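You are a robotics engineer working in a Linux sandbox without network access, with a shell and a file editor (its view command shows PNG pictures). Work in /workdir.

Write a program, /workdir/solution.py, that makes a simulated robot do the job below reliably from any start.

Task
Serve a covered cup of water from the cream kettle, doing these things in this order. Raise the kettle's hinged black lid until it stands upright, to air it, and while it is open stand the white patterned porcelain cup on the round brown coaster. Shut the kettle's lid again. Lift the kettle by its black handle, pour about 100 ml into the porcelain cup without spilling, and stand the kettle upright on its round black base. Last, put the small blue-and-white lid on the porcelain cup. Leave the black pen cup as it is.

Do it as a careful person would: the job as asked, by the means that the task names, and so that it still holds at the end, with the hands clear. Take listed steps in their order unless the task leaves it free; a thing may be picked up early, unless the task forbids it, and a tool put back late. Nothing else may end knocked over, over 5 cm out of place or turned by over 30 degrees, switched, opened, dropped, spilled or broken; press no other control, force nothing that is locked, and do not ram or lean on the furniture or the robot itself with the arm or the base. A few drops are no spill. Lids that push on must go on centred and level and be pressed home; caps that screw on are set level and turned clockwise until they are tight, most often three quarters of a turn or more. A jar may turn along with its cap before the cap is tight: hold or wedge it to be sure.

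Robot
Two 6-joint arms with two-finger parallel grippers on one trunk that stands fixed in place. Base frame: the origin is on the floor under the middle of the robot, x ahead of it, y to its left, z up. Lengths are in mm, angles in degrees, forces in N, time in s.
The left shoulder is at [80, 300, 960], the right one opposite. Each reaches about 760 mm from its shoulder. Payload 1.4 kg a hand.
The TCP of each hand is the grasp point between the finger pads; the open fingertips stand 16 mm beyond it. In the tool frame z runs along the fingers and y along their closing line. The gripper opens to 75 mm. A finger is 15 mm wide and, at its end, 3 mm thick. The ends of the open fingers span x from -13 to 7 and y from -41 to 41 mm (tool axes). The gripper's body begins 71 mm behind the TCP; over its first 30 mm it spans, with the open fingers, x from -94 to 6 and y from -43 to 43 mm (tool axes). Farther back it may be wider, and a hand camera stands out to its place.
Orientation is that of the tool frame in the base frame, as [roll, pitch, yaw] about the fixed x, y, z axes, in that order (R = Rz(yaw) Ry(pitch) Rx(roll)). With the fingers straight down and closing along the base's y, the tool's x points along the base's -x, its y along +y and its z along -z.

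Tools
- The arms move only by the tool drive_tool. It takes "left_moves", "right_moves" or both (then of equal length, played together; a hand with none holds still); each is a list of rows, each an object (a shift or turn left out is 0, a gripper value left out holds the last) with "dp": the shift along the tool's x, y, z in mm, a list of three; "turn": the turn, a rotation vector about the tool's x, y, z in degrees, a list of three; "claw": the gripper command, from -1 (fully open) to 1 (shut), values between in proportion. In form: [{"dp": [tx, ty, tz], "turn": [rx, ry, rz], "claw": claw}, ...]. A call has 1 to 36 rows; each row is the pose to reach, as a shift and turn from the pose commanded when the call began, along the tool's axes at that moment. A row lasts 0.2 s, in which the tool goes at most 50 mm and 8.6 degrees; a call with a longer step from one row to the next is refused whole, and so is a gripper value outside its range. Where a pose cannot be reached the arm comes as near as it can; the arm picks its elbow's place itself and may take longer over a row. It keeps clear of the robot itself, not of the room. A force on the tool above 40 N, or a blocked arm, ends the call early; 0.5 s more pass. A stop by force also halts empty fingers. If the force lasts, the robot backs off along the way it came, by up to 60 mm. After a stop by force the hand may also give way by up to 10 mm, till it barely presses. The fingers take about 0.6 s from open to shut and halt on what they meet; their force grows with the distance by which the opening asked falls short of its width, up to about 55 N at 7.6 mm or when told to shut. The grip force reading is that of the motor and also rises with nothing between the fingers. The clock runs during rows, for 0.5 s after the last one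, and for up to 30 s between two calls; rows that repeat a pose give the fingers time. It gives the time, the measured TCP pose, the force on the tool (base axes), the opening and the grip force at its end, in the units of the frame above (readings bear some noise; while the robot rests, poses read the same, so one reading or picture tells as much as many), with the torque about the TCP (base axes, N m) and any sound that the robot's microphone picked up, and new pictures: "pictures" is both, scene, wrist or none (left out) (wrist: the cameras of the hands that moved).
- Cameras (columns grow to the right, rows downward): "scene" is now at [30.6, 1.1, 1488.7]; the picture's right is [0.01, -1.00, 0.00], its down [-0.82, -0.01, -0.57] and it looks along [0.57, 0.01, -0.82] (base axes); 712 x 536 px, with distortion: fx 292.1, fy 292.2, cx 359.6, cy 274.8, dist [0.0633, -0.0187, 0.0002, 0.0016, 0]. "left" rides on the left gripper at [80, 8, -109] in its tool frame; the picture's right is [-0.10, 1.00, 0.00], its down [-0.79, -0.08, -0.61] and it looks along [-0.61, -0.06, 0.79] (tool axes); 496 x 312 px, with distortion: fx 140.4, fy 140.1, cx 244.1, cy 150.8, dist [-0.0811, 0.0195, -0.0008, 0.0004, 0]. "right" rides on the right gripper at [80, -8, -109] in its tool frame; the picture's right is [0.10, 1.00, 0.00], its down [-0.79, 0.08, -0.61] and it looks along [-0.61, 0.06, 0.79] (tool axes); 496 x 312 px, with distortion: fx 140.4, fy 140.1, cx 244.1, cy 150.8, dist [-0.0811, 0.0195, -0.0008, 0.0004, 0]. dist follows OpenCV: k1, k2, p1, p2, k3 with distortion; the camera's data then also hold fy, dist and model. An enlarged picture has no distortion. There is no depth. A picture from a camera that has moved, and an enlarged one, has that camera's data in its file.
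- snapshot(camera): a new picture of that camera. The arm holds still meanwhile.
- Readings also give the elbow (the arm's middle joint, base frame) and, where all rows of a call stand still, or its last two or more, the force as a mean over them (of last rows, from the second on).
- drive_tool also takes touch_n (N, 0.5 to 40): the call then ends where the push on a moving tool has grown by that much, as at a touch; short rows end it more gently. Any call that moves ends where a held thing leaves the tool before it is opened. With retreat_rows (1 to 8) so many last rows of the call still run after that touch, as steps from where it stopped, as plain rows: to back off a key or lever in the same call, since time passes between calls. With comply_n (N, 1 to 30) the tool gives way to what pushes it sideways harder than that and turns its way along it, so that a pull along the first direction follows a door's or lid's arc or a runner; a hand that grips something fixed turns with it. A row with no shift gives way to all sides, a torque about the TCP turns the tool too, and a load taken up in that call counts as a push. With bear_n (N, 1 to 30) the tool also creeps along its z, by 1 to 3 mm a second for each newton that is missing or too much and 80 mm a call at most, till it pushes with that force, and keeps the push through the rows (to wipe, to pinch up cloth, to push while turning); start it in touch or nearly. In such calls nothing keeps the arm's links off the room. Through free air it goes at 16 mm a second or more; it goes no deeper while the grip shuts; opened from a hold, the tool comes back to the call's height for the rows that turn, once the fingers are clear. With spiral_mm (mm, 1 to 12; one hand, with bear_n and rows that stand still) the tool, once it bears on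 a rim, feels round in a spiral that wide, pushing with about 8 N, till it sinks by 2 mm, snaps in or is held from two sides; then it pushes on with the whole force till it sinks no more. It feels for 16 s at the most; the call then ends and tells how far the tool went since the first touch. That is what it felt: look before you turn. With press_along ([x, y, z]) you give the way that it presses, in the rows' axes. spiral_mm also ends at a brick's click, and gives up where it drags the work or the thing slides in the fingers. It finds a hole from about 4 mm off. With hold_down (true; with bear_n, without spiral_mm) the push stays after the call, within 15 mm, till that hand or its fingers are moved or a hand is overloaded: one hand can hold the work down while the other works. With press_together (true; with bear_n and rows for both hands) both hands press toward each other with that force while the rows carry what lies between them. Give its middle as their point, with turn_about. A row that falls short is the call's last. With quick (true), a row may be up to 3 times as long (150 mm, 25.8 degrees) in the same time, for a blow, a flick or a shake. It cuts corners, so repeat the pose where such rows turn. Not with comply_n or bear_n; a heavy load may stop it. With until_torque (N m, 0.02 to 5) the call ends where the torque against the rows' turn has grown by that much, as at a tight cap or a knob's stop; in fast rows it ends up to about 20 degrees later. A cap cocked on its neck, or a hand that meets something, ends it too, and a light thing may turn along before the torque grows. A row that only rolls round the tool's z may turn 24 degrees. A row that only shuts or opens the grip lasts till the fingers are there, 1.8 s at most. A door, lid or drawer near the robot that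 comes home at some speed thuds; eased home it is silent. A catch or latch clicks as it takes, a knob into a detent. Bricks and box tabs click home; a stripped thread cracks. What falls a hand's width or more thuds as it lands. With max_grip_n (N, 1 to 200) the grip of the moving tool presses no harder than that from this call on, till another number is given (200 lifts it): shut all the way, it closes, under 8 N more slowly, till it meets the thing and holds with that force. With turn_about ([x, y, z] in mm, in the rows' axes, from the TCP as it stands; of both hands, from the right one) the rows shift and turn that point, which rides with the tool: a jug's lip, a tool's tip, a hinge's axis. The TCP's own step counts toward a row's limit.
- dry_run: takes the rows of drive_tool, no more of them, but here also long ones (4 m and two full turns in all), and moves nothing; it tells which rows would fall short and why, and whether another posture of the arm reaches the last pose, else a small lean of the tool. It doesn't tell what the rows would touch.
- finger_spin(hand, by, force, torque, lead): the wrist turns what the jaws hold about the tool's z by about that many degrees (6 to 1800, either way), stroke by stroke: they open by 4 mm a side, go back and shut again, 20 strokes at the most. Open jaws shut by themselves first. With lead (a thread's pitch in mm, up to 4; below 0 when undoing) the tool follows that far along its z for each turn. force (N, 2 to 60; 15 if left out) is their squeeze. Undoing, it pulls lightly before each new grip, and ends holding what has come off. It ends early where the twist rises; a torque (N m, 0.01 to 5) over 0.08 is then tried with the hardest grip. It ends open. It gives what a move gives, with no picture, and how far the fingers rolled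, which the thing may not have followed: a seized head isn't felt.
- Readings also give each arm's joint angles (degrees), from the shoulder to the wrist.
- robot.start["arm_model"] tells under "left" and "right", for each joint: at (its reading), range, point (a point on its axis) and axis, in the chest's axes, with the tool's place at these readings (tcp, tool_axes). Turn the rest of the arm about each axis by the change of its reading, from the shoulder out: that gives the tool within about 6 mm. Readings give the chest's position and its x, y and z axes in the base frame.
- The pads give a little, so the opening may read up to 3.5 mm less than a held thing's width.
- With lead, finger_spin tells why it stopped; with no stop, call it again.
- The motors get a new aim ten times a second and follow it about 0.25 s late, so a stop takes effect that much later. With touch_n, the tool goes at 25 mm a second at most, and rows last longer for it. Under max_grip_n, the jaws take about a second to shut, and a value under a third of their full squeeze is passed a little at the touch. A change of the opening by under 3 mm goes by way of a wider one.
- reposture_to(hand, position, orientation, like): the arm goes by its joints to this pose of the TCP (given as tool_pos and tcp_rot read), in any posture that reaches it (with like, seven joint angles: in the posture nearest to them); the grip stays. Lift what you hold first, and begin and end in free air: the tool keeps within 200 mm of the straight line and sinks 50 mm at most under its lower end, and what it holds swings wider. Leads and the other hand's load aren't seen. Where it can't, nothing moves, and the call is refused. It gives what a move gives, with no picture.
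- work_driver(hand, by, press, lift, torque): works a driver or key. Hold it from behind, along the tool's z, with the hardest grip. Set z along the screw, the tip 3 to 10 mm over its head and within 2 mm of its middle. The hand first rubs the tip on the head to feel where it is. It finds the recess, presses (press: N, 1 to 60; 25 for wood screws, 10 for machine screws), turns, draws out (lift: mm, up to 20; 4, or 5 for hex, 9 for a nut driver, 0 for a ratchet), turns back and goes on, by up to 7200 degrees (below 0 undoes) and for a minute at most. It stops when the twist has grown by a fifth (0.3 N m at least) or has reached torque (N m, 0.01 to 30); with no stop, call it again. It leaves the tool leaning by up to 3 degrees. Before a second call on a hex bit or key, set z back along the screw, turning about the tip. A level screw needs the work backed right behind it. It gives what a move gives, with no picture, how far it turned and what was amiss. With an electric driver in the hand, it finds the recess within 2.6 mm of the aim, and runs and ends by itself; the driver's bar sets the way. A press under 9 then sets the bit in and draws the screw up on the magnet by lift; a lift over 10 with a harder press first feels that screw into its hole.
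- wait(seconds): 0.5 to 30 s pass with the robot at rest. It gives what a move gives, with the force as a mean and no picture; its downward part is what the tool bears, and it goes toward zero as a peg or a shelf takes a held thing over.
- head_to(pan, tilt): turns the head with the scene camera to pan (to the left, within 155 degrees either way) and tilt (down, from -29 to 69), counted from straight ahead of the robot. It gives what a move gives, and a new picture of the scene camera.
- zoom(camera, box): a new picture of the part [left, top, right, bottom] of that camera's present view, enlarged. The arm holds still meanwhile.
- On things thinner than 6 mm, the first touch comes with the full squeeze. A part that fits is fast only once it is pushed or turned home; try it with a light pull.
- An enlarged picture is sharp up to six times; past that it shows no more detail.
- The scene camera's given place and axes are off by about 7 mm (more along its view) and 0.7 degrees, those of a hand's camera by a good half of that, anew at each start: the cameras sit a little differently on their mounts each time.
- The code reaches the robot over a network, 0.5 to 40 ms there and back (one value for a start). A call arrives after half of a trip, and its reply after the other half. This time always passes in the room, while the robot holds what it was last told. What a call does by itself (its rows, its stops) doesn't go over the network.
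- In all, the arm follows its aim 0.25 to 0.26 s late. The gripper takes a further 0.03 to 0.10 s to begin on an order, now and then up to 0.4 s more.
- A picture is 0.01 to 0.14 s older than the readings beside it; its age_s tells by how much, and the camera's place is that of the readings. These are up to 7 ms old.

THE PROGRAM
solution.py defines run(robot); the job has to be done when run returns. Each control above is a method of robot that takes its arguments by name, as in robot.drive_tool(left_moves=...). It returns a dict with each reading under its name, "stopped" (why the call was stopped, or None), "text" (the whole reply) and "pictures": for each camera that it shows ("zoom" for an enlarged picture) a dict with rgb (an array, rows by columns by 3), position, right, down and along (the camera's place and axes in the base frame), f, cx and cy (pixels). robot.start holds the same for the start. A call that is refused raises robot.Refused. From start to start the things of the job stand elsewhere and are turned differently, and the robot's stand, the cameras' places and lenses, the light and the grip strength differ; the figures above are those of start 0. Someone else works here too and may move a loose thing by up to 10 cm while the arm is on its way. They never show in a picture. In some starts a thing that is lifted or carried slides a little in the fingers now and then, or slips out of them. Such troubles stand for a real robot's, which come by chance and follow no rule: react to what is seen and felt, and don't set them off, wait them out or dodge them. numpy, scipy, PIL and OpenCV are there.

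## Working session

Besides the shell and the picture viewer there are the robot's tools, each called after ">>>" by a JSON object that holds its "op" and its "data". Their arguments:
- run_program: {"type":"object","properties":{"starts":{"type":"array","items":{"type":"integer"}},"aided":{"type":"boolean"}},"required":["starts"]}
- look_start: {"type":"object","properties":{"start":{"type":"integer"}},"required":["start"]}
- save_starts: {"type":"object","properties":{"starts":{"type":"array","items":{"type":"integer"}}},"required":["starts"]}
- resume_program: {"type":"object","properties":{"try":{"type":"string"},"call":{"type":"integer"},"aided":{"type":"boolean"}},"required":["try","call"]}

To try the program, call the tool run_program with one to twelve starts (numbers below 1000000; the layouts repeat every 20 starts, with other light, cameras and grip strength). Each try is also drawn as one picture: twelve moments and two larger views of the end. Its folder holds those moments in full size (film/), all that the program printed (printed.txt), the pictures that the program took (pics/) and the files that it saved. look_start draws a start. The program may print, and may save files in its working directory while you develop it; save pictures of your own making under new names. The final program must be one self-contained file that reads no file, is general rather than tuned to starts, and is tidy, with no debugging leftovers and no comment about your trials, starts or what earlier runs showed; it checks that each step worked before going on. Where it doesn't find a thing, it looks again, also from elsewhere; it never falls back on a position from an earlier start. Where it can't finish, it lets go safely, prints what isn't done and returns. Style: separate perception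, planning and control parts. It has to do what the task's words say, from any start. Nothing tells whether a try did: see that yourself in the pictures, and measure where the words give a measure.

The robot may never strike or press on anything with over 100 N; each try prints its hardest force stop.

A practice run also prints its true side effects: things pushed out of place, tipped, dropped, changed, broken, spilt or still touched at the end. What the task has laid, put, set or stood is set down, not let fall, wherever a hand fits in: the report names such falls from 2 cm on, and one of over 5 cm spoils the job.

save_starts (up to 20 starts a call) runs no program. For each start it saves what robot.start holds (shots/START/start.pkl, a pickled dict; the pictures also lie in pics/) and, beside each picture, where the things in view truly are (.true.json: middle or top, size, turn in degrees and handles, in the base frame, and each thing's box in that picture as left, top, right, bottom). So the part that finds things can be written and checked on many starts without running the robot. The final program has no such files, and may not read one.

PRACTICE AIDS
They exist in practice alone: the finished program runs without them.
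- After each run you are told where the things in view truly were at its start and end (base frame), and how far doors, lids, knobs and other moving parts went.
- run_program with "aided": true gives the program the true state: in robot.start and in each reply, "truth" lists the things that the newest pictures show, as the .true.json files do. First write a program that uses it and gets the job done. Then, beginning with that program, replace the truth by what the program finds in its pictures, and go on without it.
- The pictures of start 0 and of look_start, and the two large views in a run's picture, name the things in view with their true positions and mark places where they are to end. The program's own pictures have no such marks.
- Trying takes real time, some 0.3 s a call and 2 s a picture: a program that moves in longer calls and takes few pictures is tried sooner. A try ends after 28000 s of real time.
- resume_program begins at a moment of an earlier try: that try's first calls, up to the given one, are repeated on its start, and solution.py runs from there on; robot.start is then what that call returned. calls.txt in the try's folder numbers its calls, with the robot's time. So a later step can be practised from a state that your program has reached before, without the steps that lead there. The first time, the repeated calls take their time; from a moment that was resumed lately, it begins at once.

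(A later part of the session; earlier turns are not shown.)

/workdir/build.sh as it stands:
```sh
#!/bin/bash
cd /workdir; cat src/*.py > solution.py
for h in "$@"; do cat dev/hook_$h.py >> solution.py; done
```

```bash
cd /workdir; cat src/c1_outlines.py src/c2_fitting.py
```

```text
# ======================================================================================
# Perception, first part: the outlines that the shapes show to a camera
# ======================================================================================

PALE, DARK, TAN, STARK = range(4)  # tones; the last is dark against a warm or bright ground


class Outline(NamedTuple):
    """Points on the edges of a shape, unit normals that point off it across the sight, and its tone there."""
    points: np.ndarray
    normals: np.ndarray
    tones: np.ndarray

    def only(self, chosen):
        return Outline(*(part[chosen] for part in self))

    def placed(self, pose):
        return Outline(pose.at(self.points), self.normals @ pose.R.T, self.tones)


def joined(*outlines):
    return Outline(*map(np.concatenate, zip(*outlines)))


def along(corners, lengths, spacing):
    """Pairs of neighbouring places at even spacing along a line."""
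    marks = np.append(0, np.cumsum(lengths))
    count = int(marks[-1] / spacing) + 1
    places = (np.arange(count) + 0.5) * marks[-1] / count
    return [np.column_stack([np.interp(places + nudge, marks, c) for c in corners.T]) for nudge in (-0.2, 0.2)]


def edge(eye, behind, ahead, tone):
    """The edge that runs from behind to ahead with the shape on its left, as the eye sees it."""
    points = (behind + ahead) / 2
    return Outline(points, unit(np.cross(ahead - behind, eye - points)), np.full(len(points), tone))


def line(eye, corners, tone, spacing=5.0):
    corners = np.array(corners, float)
    return edge(eye, *along(corners, norm(np.diff(corners, axis=0), axis=1), spacing), tone)


def lathe(eye, profile, tone, spacing=5.0):
    """The outline of a shape turned about z, from its (radius, height) going up. Open ends show their near arc."""
    profile = np.array(profile, float)
    (radius, height), (flare, rise) = profile[:-1].T, np.diff(profile, axis=0).T
    grazing = (radius + flare / np.maximum(rise, 1e-6) * (eye[2] - height)) / max(norm(eye[:2]), 1e-6)
    angles = np.concatenate([[0], np.repeat(np.degrees(np.arccos(np.clip(grazing, -1, 1))), 2), [0]])
    path = np.column_stack([np.repeat(profile, 2, axis=0), angles])
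    steps = np.diff(path, axis=0)
    ends = along(path, norm(steps[:, :2], axis=1) + path[1:, 0] * np.radians(abs(steps[:, 2])), spacing)
    shown = (ends[0][:, 2] % 180 != 0) & (ends[1][:, 2] % 180 != 0)
    right, left = ([end[shown, :1] * flat(bearing_of(eye) + side * end[shown, 2]) + end[shown, 1:2] * UP
                    for end in ends] for side in (1, -1))
    return joined(edge(eye, *right, tone), edge(eye, *left[::-1], tone))


def tube(eye, corners, radius, tone):
    middle = line(eye, corners, tone)
    sight = eye - middle.points
    toward = radius * sight / (sight ** 2).sum(1, keepdims=True)
    sides = [unit(side * middle.normals + toward) for side in (1, -1)]
    return joined(*(Outline(middle.points + radius * normals, normals, middle.tones) for normals in sides))


BODY = np.array([(78.4, 16.3), (78.4, 24), (76, 50), (70.5, 100), (64.1, 160), (59.2, 192.5)])
HANDLE = [(-66, 177.2), (-92, 179.7), (-102.4, 178.4), (-112.3, 173.2), (-119.4, 165), (-122.2, 152), (-127.1, 76),
          (-126, 63.8), (-119.2, 51.7), (-106.8, 44), (-80.3, 37)]
GAUGE = [(68, 33.7), (88, 33.7), (88, 144.7), (68, 144.7), (68, 33.7)]  # bearing and height on the body
PROFILES = {
    "kettle": (PALE, 9, BODY),
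    "cup": (PALE, 4, [(0, 0), (27.3, 0), (34.2, 14), (37, 24), (CUP_RADIUS, CUP_HEIGHT), (0, CUP_HEIGHT)]),
    "cup lid": (PALE, 3, [(0, 3), (39.3, 3), (39.5, 7.4), (25, 14.8), (6, 18.8), (0, 18.8)]),
    "coaster": (TAN, 5, [(COASTER_RADIUS - 0.1, COASTER_HEIGHT - 0.1), (COASTER_RADIUS, COASTER_HEIGHT),
                         (0, COASTER_HEIGHT)]),
    "base": (STARK, 6, [(0, 0), (88, 0), (BASE_RADIUS, BASE_HEIGHT), (0, BASE_HEIGHT)]),
    "pen cup": (DARK, 6, [(0, 6), (33, 6), (PEN_CUP_RADIUS, PEN_CUP_HEIGHT), (0, PEN_CUP_HEIGHT)]),
}
FINGER_EDGE = np.array([(6, 15.6, -32), (6, 9.8, -20), (6, 4.7, 0), (6, 2.7, 13.7), (6, 0, 13.7),
                        (-5.8, 0, 13.7), (-23.8, 0, -10), (-35, 0, -28)])


def fingers_outline(eye, width):
    finger = FINGER_EDGE + width / 2 * Y
    return joined(line(eye, finger, DARK, 2.5), line(eye, finger[::-1] * (1, -1, 1), DARK, 2.5))


def finger_balls(width):
    """The fingers, closely filled, to tell what they hide."""
    filling = ((1, 1.5, 10, 5), (0, 3, -1, 6), (-2, 5, -14, 9), (-5, 8, -30, 13), (-8, 12, -52, 20),
               (-12, 1, 2, 4), (-20, 3, -12, 6), (-30, 6, -30, 9))
    return np.array([(x, side * (y + width / 2), z, radius) for x, y, z, radius in filling for side in (1, -1)])


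def body_radius(height):
    return np.interp(height, BODY[:, 1], BODY[:, 0])


def unhidden(eye, outline):
    """Without the points that the kettle's body hides."""
    ray = outline.points + np.array([3, 8, 16, 28, 45, 70, 100])[:, None, None] * unit(eye - outline.points)
    inside = (norm(ray[..., :2], axis=2) < body_radius(ray[..., 2]) - 1.5) & (abs(ray[..., 2] - 100) < 99)
    return outline.only(~inside.any(0))


def lid_outline(eye, angle):
    """The kettle's lid and its knob, in the kettle's frame."""
    frame = lid_pose(Pose(np.zeros(3)), angle)
    local = frame.inverse().at(eye)
    plate = lathe(local, [(0, 196), (58.4, 196), (58.4, 201), (51.4, 203.5), (0, 205.5)], DARK)
    head = lathe(local - KNOB, [(0, -5.2), (7.3, -5.2), (11.3, -2.2), (11.3, 2.2), (7.3, 5.2), (0, 5.2)], DARK, 2.5)
    return unhidden(eye, joined(plate.only(plate.points[:, 0] < 36), head.placed(Pose(KNOB))).placed(frame))


def kettle_outline(eye, lid_angle):
    body, foot = lathe(eye, BODY, PALE), lathe(eye, [(0, 0), (76.2, 0), BODY[0]], DARK)
    spout = (body.points[:, 0] > 42) & (body.points[:, 2] > 160)
    gauge = line(eye, [body_radius(z) * flat(bearing) + z * UP for bearing, z in GAUGE], DARK)
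    handle = tube(eye, [(x, 0, z) for x, z in HANDLE], 11, DARK)
    return joined(body.only(~spout), foot.only(foot.points[:, 2] < 15), unhidden(eye, joined(gauge, handle)),
                  lid_outline(eye, lid_angle))


def near_arc(eye, radius, height):
    return line(eye, radius * flat(bearing_of(eye) + np.arange(-60, 61, 10)) + height * UP, PALE, 4)


def mouth_outline(eye):
    """The cup's rim, which is lit more brightly than the walls beside it."""
    inner = line(eye, ring(CUP_BORE, CUP_HEIGHT, 40)[np.arange(40, -1, -1) % 40], PALE, 4)
    rim = joined(inner, near_arc(eye, CUP_RADIUS, CUP_HEIGHT))
    return rim.only(unit(eye - rim.points)[:, 2] > 0.2)


def round_outline(eye, name):
    tone, spacing, profile = PROFILES[name]
    return lathe(eye, profile, tone, spacing)


def cup_lid_outline(eye):
    """The knob and the upper edge of the brim stand out from the dome only from near by."""
    dome = round_outline(eye, "cup lid")
    if norm(eye) > 350:
        return dome
    knob = lathe(eye, [(5.5, 22), (8.5, CUP_LID_HEIGHT), (0, CUP_LID_HEIGHT)], PALE, 1.5)
    return joined(dome.only(~hidden(eye, dome.points, np.array([(0, 0, 28, 9.5)]))), knob, near_arc(eye, 39.2, 7.4))


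def shape_of(name, lid_angle=0.0):
    """A function that gives a thing's outline in its own frame, for an eye given in that frame."""
    if name == "kettle":
        return lambda eye: kettle_outline(eye, lid_angle)
    if name == "cup":
        return lambda eye: joined(round_outline(eye, name), mouth_outline(eye))
    if name == "cup lid":
        return cup_lid_outline
    return lambda eye: round_outline(eye, name)


# ======================================================================================
# Perception, second part: fitting outlines to pictures
# ======================================================================================

FIXED = 0.01  # a spread that leaves no freedom


class View:
    """A picture with its camera, and the balls that stand in the way of its sight."""

    def __init__(self, picture, shift=0.0):
        self.rgb = np.asarray(picture["rgb"], np.float32)
        self.eye = np.array(picture["position"], float) + shift
        self.axes = np.array([picture[key] for key in ("right", "down", "along")], float)
        self.focal = np.array([picture["f"], picture.get("fy", picture["f"])], float)
        self.centre = np.array([picture["cx"], picture["cy"]], float)
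        self.radial = picture.get("dist", (0, 0))[:2]
        self.size, self.blockers, self.blurs = np.array(self.rgb.shape[1::-1]), np.zeros((0, 4)), {}

    def project(self, points):
        local = (points - self.eye) @ self.axes.T
        plane = local[..., :2] / np.maximum(local[..., 2:], 1)
        square = np.minimum((plane ** 2).sum(-1, keepdims=True), 5)
        return self.centre + self.focal * plane * (1 + square * (self.radial[0] + square * self.radial[1]))

    def frames(self, points):
        pixels = self.project(points)
        return ((pixels > 1) & (pixels < self.size - 2)).all(-1)

    def shows(self, points):
        return self.frames(points) & ~hidden(self.eye, points, self.blockers)

    def grain(self, point):
        """The size of a pixel at this point."""
        return max((point - self.eye) @ self.axes[2], 1) / self.focal[0]

    def blurred(self, pixels):
        level = round(2 * np.log2(np.clip(pixels, 0.5, 16)))
        if level not in self.blurs:
            self.blurs[level] = cv2.GaussianBlur(self.rgb, (0, 0), 2 ** (level / 2))
        return self.blurs[level]

    def colours(self, image, points):
        """Of a two-dimensional array of points."""
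        return cv2.remap(image, self.project(points).astype(np.float32), None, cv2.INTER_LINEAR,
                         borderMode=cv2.BORDER_REPLICATE)


def ramp(value, zero, one):
    return np.clip((value - zero) / (one - zero), 0, 1)


def edge_strength(inner, outer, tones):
    """From 0 to 1: how well a pair of colours fits an edge with a tone on its inner side. Tones go by column."""
    red, green, blue = np.moveaxis(inner + 8, -1, 0)
    change = np.log((inner + 20) / (outer + 20))
    rise = change[..., 2]
    fall = np.log((outer.max(-1) + 20) / (inner.max(-1) + 20))
    pale = ramp(blue / red, 0.4, 0.6) * ramp(blue, 35, 70) * np.maximum(rise, norm(change, axis=-1) / 5)
    dark = ramp(inner.max(-1), 130, 80) * fall
    tan = ramp(abs(green / red - 0.64), 0.22, 0.12) * ramp(red, 70, 110) * 2.5 * norm(change, axis=-1)
    stark = dark * ramp(2 * outer[..., 0] - outer[..., 2], 60, 95)
    strength = np.maximum(np.choose(tones, (pale, dark, tan, stark)), 0)
    return strength / (strength + 0.25)


def match(view, outline, shifts, reach):
    """How well the outline matches at each of these shifts, judged by the colours within reach of it."""
    if len(outline.points) < 8:
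        return np.zeros(len(shifts))
    grain = view.grain(outline.points[0])
    image, offsets = view.blurred(reach / grain / 2), max(reach, 1.2 * grain) * outline.normals
    inner, outer = (view.colours(image, shifts[:, None] + outline.points + side * offsets) for side in (-1, 1))
    return edge_strength(inner, outer, outline.tones).mean(1)


def find_edges(view, outline, reach):
    """How far along its normal each point's edge lies, and how strong that is."""
    grain = view.grain(outline.points.mean(0))
    step = max(reach / 12, 0.6 * grain)
    count = int(reach / step) + 4
    offsets = step * np.arange(-count, count + 1)
    colours = view.colours(view.blurred(step / grain), outline.points + offsets[:, None, None] * outline.normals)
    offsets = offsets[2:-2, None]
    strength = edge_strength(colours[:-4], colours[4:], outline.tones)
    steep = norm(colours[1:-3] - colours[3:-1], axis=-1)
    peak = (steep[1:-1] >= steep[:-2]) & (steep[1:-1] > steep[2:])
    worth = peak * strength[1:-1] * np.exp(-0.5 * (offsets[1:-1] / max(reach, 2 * step)) ** 2)
    row, column = worth.argmax(0) + 1, np.arange(len(outline.points))
    before, here, after = (steep[row + k, column] for k in (-1, 0, 1))
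    part = np.clip(0.5 * (after - before) / np.maximum(2 * here - before - after, 1e-6), -0.5, 0.5)
    return offsets[row, 0] + part * step, strength[row, column] * peak[row - 1, column]


class Fit(NamedTuple):
    score: float  # the share of the outline in sight that lies on an edge of the picture
    pose: Pose
    share: float  # of the whole outline that is in sight


def in_sight(view, shape, pose):
    outline = shape(pose.inverse().at(view.eye)).placed(pose)
    return outline.only(view.shows(outline.points))


def refine(view, shape, pose, prior, spread, reaches):
    """Pull a pose on to the picture's edges. It is expected within spread (3 shifts, 3 turns) of the prior."""
    stiffness = np.diag(1 / np.square(np.multiply(spread, [1, 1, 1] + [np.pi / 180] * 3)))
    for reach in reaches:
        outline = in_sight(view, shape, pose)
        if len(outline.points) < 12:
            return Fit(0.0, pose, 0.0)
        found, strength = find_edges(view, outline, reach)
        centre = outline.points.mean(0)
        slopes = np.hstack([outline.normals, np.cross(outline.points - centre, outline.normals)])
        back = np.append(prior.at(pose.inverse().at(centre)) - centre, np.radians(turn_of(prior.R @ pose.R.T)))
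        noise, step = max(0.5, 0.5 * view.grain(centre)), np.zeros(6)
        for width in np.geomspace(reach, max(reach / 4, noise), 4):
            weights = strength / (1 + ((found - slopes @ step) / width) ** 2) ** 2 / (3 * width) ** 2
            pull = slopes.T @ (weights * found) + stiffness @ back
            step = np.linalg.solve(slopes.T * weights @ slopes + stiffness, pull)
        pose = pose.turned(matrix(np.degrees(step[3:])), centre).shifted(step[:3]).squared()
    near = np.exp(-0.5 * ((found - slopes @ step) / (2 * noise)) ** 2)
    whole = shape(pose.inverse().at(view.eye))
    return Fit((near * ramp(strength, 0.1, 0.5)).mean(), pose, len(near) / len(whole.points))


def peaks(scores, places, count, distance):
    """The indices of the best places that lie well apart."""
    chosen, scores = [], scores.copy()
    for _ in range(count):
        chosen.append(scores.argmax())
        scores[norm(places - places[chosen[-1]], axis=1) < distance] = -1
    return chosen


def lock_on(view, shape, guess, leeway, spread):
    """The best fit of a shape that lies up to leeway across the sight from where it is guessed."""
    outline = in_sight(view, shape, guess)
    if len(outline.points) < 12:
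        return Fit(0.0, guess, 0.0)
    sight = unit(outline.points.mean(0) - view.eye)
    across = unit(np.cross(sight, view.axes[1]))
    marks = np.linspace(-leeway, leeway, 2 * int(leeway / 3) + 1)
    shifts = np.array(list(product(marks, marks))) @ [across, np.cross(sight, across)]
    if spread[2] < spread[0] / 3:
        shifts -= shifts[:, 2:] * sight / sight[2]
    scores = match(view, outline, shifts, 3.5)
    reaches = ((20, 14) if leeway > 30 else ()) + (10, 7, 4, 2.5, 2)
    fits = [refine(view, shape, guess.shifted(shifts[k]), guess, spread, reaches) for k in peaks(scores, shifts, 3, 9)]
    return max(fits, key=lambda fit: fit.score)


def fit_fingers(view, hand, width):
    """Where the picture has the hand that carries its camera."""
    def shape(eye):
        return fingers_outline(eye, width)

    shifts = np.array(list(product(np.arange(-14, 15, 2.0), repeat=3)))
    scores = match(view, in_sight(view, shape, hand), shifts, 1.5)
    fits = [refine(view, shape, hand.shifted(shifts[k]), hand, (8, 8, 8, FIXED, FIXED, FIXED), (2.5, 2, 1.5, 1.5))
            for k in peaks(scores, shifts, 4, 4)]
    return max(fits, key=lambda fit: fit.score)


def scan_desk(view, name, count):
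    """The places on the desk where a thing's outline matches best."""
    marks = np.arange(-50, 50, 5.0)
    shifts = np.array(list(product(marks, marks, [0])))
    places, scores = [], []
    for x, y in product(range(330, 950, 100), range(-650, 651, 100)):
        cell = np.array([x, y, DESK])
        outline = round_outline(view.eye - cell, name).placed(Pose(cell))
        if view.frames(cell):
            places.append(cell + shifts)
            scores.append(match(view, outline, shifts, 4))
    places, scores = np.vstack(places), np.concatenate(scores)
    return places[peaks(scores, places, count, 30)]


def best_bearing(view, place):
    """The pose of the kettle at this place, by where its handle shows."""
    poses = [Pose(place, rot(UP, bearing)) for bearing in range(0, 360, 6)]
    return max(poses, key=lambda pose: match(view, in_sight(view, shape_of("kettle"), pose), np.zeros((1, 3)), 4)[0])


def best_lid_angle(view, kettle):
    def score(angle):
        outline = in_sight(view, lambda eye: lid_outline(eye, angle), kettle)
        return match(view, outline, np.zeros((1, 3)), 1.5)[0]
    return float(max(range(0, 87), key=score))


def water_level(view, cup):
    """The height in the cup at which its far wall turns darker and bluer; 0 where no water shows."""
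    eye, heights = cup.inverse().at(view.eye), np.arange(CUP_HEIGHT - 4, 6, -0.25)
    wall = CUP_BORE * flat(bearing_of(-eye) + np.arange(-60, 61, 3)) + heights[:, None, None] * UP
    at_rim = wall + (eye - wall) * (CUP_HEIGHT - wall[..., 2:]) / (eye[2] - wall[..., 2:])
    shown = norm(at_rim[..., :2], axis=-1) < CUP_BORE - 1.5
    shown &= view.shows(cup.at(wall).reshape(-1, 3)).reshape(shown.shape)
    red, _, blue = np.moveaxis(np.log(view.colours(view.blurred(1.5), cup.at(wall)) + 10), -1, 0)
    dryness = red + 2 * (red - blue)
    falls = np.ma.array(dryness[:-16] - dryness[16:], mask=~(shown[:-16] & shown[16:]))
    scores = np.where(falls.count(1) >= 8, np.ma.median(falls, 1).filled(0), 0)
    row = scores.argmax()
    if scores[row] < 0.25:
        return 0.0
    band = slice(max(row - 4, 0), row + 21)
    steepest = np.gradient(dryness, axis=0)[band].argmin(0)[~np.ma.getmaskarray(falls)[row]]
    return float(np.median(heights[band][steepest]))


def volume_at(level):
    """What the cup holds (ml) when filled to this height."""
    return float(np.interp(level, (8, 14, 24, 38, CUP_HEIGHT), (0, 16, 49, 97.5, 264)))
```

```bash
cd /workdir; ./build.sh; awk 'length>120' solution.py; python -m py_compile solution.py && echo compiled; grep -n "truth\|open(\|pickle\|start[0-9]\|run 0\|TODO\|debug" solution.py; wc -l solution.py; md5sum solution.py; cp solution.py /tmp/solution_v1.py
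```

```text
compiled
1420:    def open(self, width):
1609:        arm.open(handling.opening)
1732:            arm.open(max(arm.width, HANDLING[grasp.target].release))
1808 solution.py
ee4a5d2d32610a18e95a852279ac6803  solution.py
```

>>> {"op": "run_program", "data": {"starts": [201,207], "aided": false}}

```text
start 201: the program ran to its end; ended at 344 s after 405 calls; force stops 0; side effects: none; picture: runs/051_start201/film.png
truly, at the start (base frame, mm): kettle lid middle [661.0, 67.0, 979.0], turned to -0.0 degrees (shut 0.0, open 82.0); porcelain cup middle [731.0, -277.0, 823.0], turned -78.0 degrees; coaster middle [556.0, -150.0, 784.0], turned -180.0 degrees; kettle middle [660.0, 39.0, 878.0], turned -90.0 degrees; kettle base top [750.0, -110.0, 797.0], turned 90.0 degrees; cup lid middle [473.0, -291.0, 796.0], turned -108.0 degrees; pen cup middle [565.0, -435.0, 836.0], turned -90.0 degrees; receipt pad middle [498.0, 513.0, 798.0], turned -98.0 degrees; envelope middle [500.0, 511.0, 794.0], turned -105.0 degrees; envelope middle [501.0, 509.0, 790.0], turned -110.0 degrees; notebook middle [565.0, -485.0, 783.0], turned -90.0 degrees; paper stack middle [634.0, 515.0, 784.0], turned -93.0 degrees; kettle switch middle [563.0, 15.0, 802.0], turned to -0.0 degrees (shut 0.0, open 14.0); tissue roll middle [655.0, 562.0, 839.0], turned -90.0 degrees; brass windmill middle [685.0, -550.0, 921.0], turned -125.0 degrees; windmill rotor middle [672.0, -541.0, 1011.0], turned to 0.0 degrees (shut 0.0, open 360.0)
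truly, at the end (base frame, mm): kettle lid middle [746.0, -113.0, 995.0], turned to -0.0 degrees (shut 0.0, open 82.0); porcelain cup middle [561.0, -150.0, 830.0], turned -67.0 degrees; coaster middle [556.0, -150.0, 784.0], turned -179.0 degrees; kettle middle [746.0, -141.0, 894.0], turned -90.0 degrees; cup lid middle [563.0, -149.0, 889.0], turned -92.0 degrees; receipt pad middle [498.0, 513.0, 798.0], turned -98.0 degrees; envelope middle [500.0, 511.0, 794.0], turned -105.0 degrees; envelope middle [501.0, 509.0, 790.0], turned -110.0 degrees; pen cup middle [565.0, -435.0, 836.0], turned -90.0 degrees; notebook middle [565.0, -485.0, 783.0], turned -90.0 degrees
truly, parts that move: kettle lid turns from 0 (shut) to 82 (open) degrees: -0 at the start, -0 to 82 on the way, -0 at the end; kettle switch turns from 0 (shut) to 14 (open) degrees: -0 at the start, -0 to -0 on the way, 0 at the end; windmill rotor turns from 0 (shut) to 360 (open) degrees: 0 at the start, 0 to 0 on the way, 0 at the end; right top desk drawer slides from 0 (shut) to 360 (open) mm: 0 at the start, 0 to 0 on the way, 0 at the end
Done: the covered cup holds about 97 ml.

start 207: the program ran to its end; ended at 394 s after 435 calls; force stops 0; side effects: none; picture: runs/051_start207/film.png
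truly, at the start (base frame, mm): kettle lid middle [711.0, 267.0, 979.0], turned to -0.0 degrees (shut 0.0, open 82.0); porcelain cup middle [729.0, -81.0, 823.0], turned 67.0 degrees; coaster middle [529.0, 158.0, 784.0], turned -3.0 degrees; kettle middle [710.0, 239.0, 878.0], turned -90.0 degrees; kettle base top [800.0, 90.0, 797.0], turned 90.0 degrees; cup lid middle [553.0, -68.0, 796.0], turned -113.0 degrees; pen cup middle [615.0, -235.0, 836.0], turned -90.0 degrees; notebook middle [615.0, -285.0, 783.0], turned -90.0 degrees; kettle switch middle [613.0, 215.0, 802.0], turned to -0.0 degrees (shut 0.0, open 14.0); brass windmill middle [735.0, -350.0, 921.0], turned -125.0 degrees; windmill rotor middle [722.0, -341.0, 1011.0], turned to 0.0 degrees (shut 0.0, open 360.0); right shallow desk drawer middle [735.0, -245.0, 661.0], slid to 0.0 (shut 0.0, open 360.0); envelope middle [551.0, 709.0, 790.0], turned -110.0 degrees; envelope middle [550.0, 711.0, 794.0], turned -105.0 degrees; receipt pad middle [548.0, 713.0, 798.0], turned -98.0 degrees
truly, at the end (base frame, mm): kettle lid middle [793.0, 89.0, 995.0], turned to -0.0 degrees (shut 0.0, open 82.0); porcelain cup middle [530.0, 160.0, 830.0], turned 81.0 degrees; coaster middle [529.0, 158.0, 784.0], turned -3.0 degrees; kettle middle [771.0, 71.0, 894.0], turned -139.0 degrees; cup lid middle [532.0, 160.0, 889.0], turned -93.0 degrees
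truly, parts that move: kettle lid turns from 0 (shut) to 82 (open) degrees: -0 at the start, -0 to 82 on the way, -0 at the end; kettle switch turns from 0 (shut) to 14 (open) degrees: -0 at the start, -0 to -0 on the way, 0 at the end; windmill rotor turns from 0 (shut) to 360 (open) degrees: 0 at the start, 0 to 0 on the way, 0 at the end; right shallow desk drawer slides from 0 (shut) to 360 (open) mm: 0 at the start, 0 to 0 on the way, 0 at the end; remote cooler key slides from 0 (shut) to 3 (open) mm: -0 at the start, -0 to -0 on the way, -0 at the end; right top desk drawer slides from 0 (shut) to 360 (open) mm: 0 at the start, 0 to 0 on the way, 0 at the end
Done: the covered cup holds about 105 ml.
```

View /workdir/runs/051_start207/film.png

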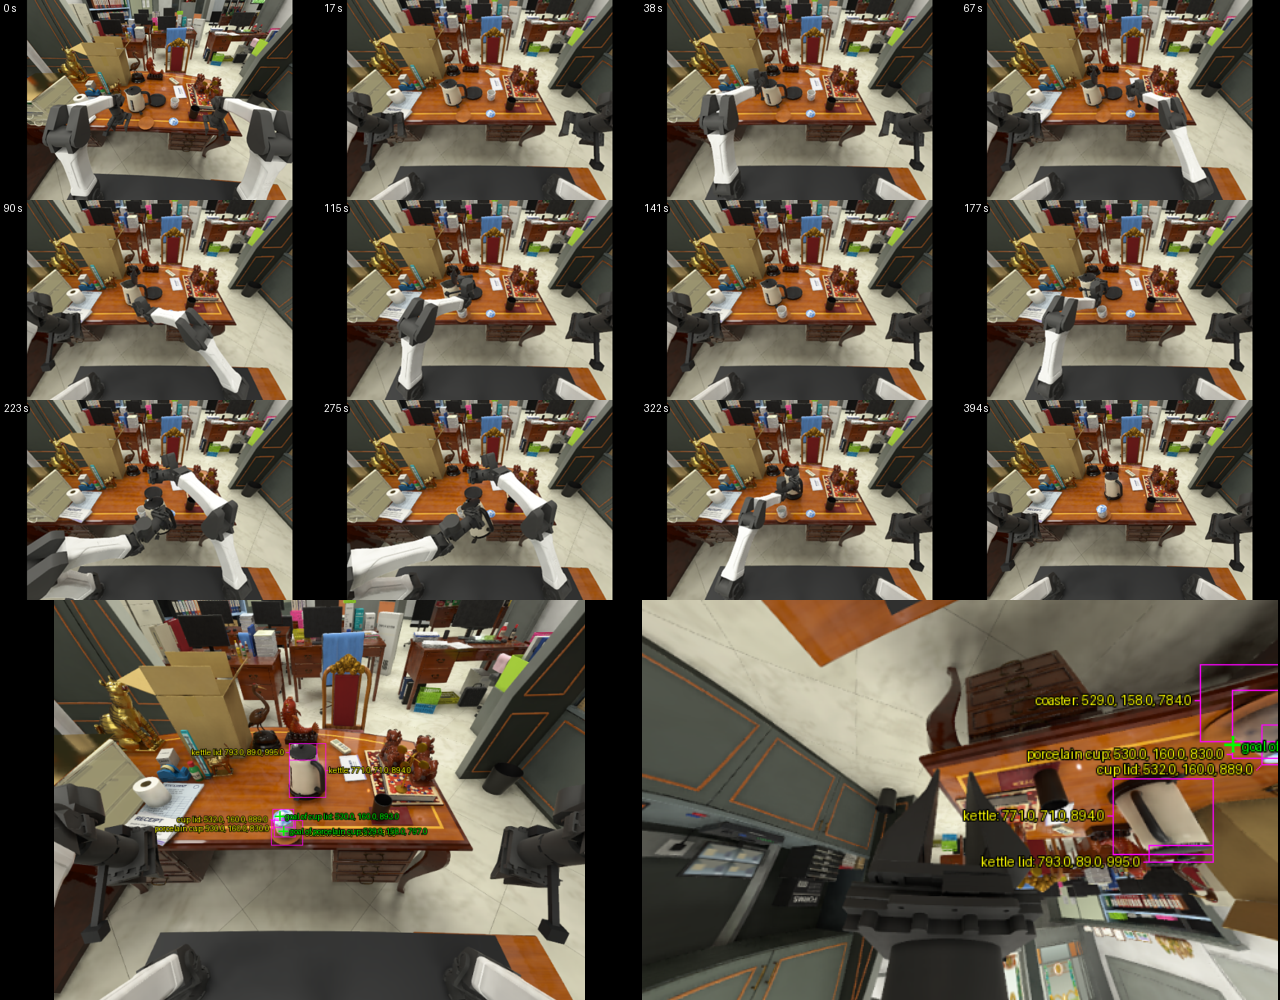

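```bash
cd /workdir; ls runs/051_start201; ls runs/051_start201/pics | head -8; ls runs/051_start201/pics | wc -l; sed -n 225,275p runs/051_start201/calls.txt | cut -c1-110
```

```text
calls.txt
film
film.png
pics
printed.txt
solution.py
000_left.json
000_left.png
000_right.json
000_right.png
000_scene.json
000_scene.png
002_zoom.json
002_zoom.png
276
225 217.9 s reposture_to
226 218.6 s reposture_to
227 219.6 s wait
228 219.7 s zoom
229 220.6 s reposture_to
230 221.3 s reposture_to
231 222.3 s wait
232 222.3 s zoom
233 223.2 s reposture_to
234 224.0 s reposture_to
235 224.0 s zoom
236 224.9 s reposture_to
237 224.9 s zoom
238 225.8 s reposture_to
239 225.8 s zoom
240 226.7 s reposture_to
241 226.7 s zoom
242 227.5 s reposture_to
243 227.5 s zoom
244 228.4 s reposture_to
245 228.4 s zoom
246 229.3 s reposture_to
247 229.3 s zoom
248 230.2 s reposture_to
249 230.2 s zoom
250 231.1 s reposture_to
251 231.1 s zoom
252 231.9 s reposture_to
253 231.9 s zoom
254 232.8 s reposture_to
255 232.8 s zoom
256 233.7 s reposture_to
257 233.7 s zoom
258 234.6 s reposture_to
259 234.6 s zoom
260 235.4 s reposture_to
261 235.5 s zoom
262 236.3 s reposture_to
263 236.3 s zoom
264 237.6 s reposture_to
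265 238.4 s reposture_to
266 239.1 s reposture_to
267 239.9 s reposture_to
268 240.9 s wait
269 240.9 s zoom
270 241.1 s zoom
271 241.9 s reposture_to
272 242.7 s reposture_to
273 243.4 s reposture_to
274 244.2 s reposture_to
275 245.2 s wait
```

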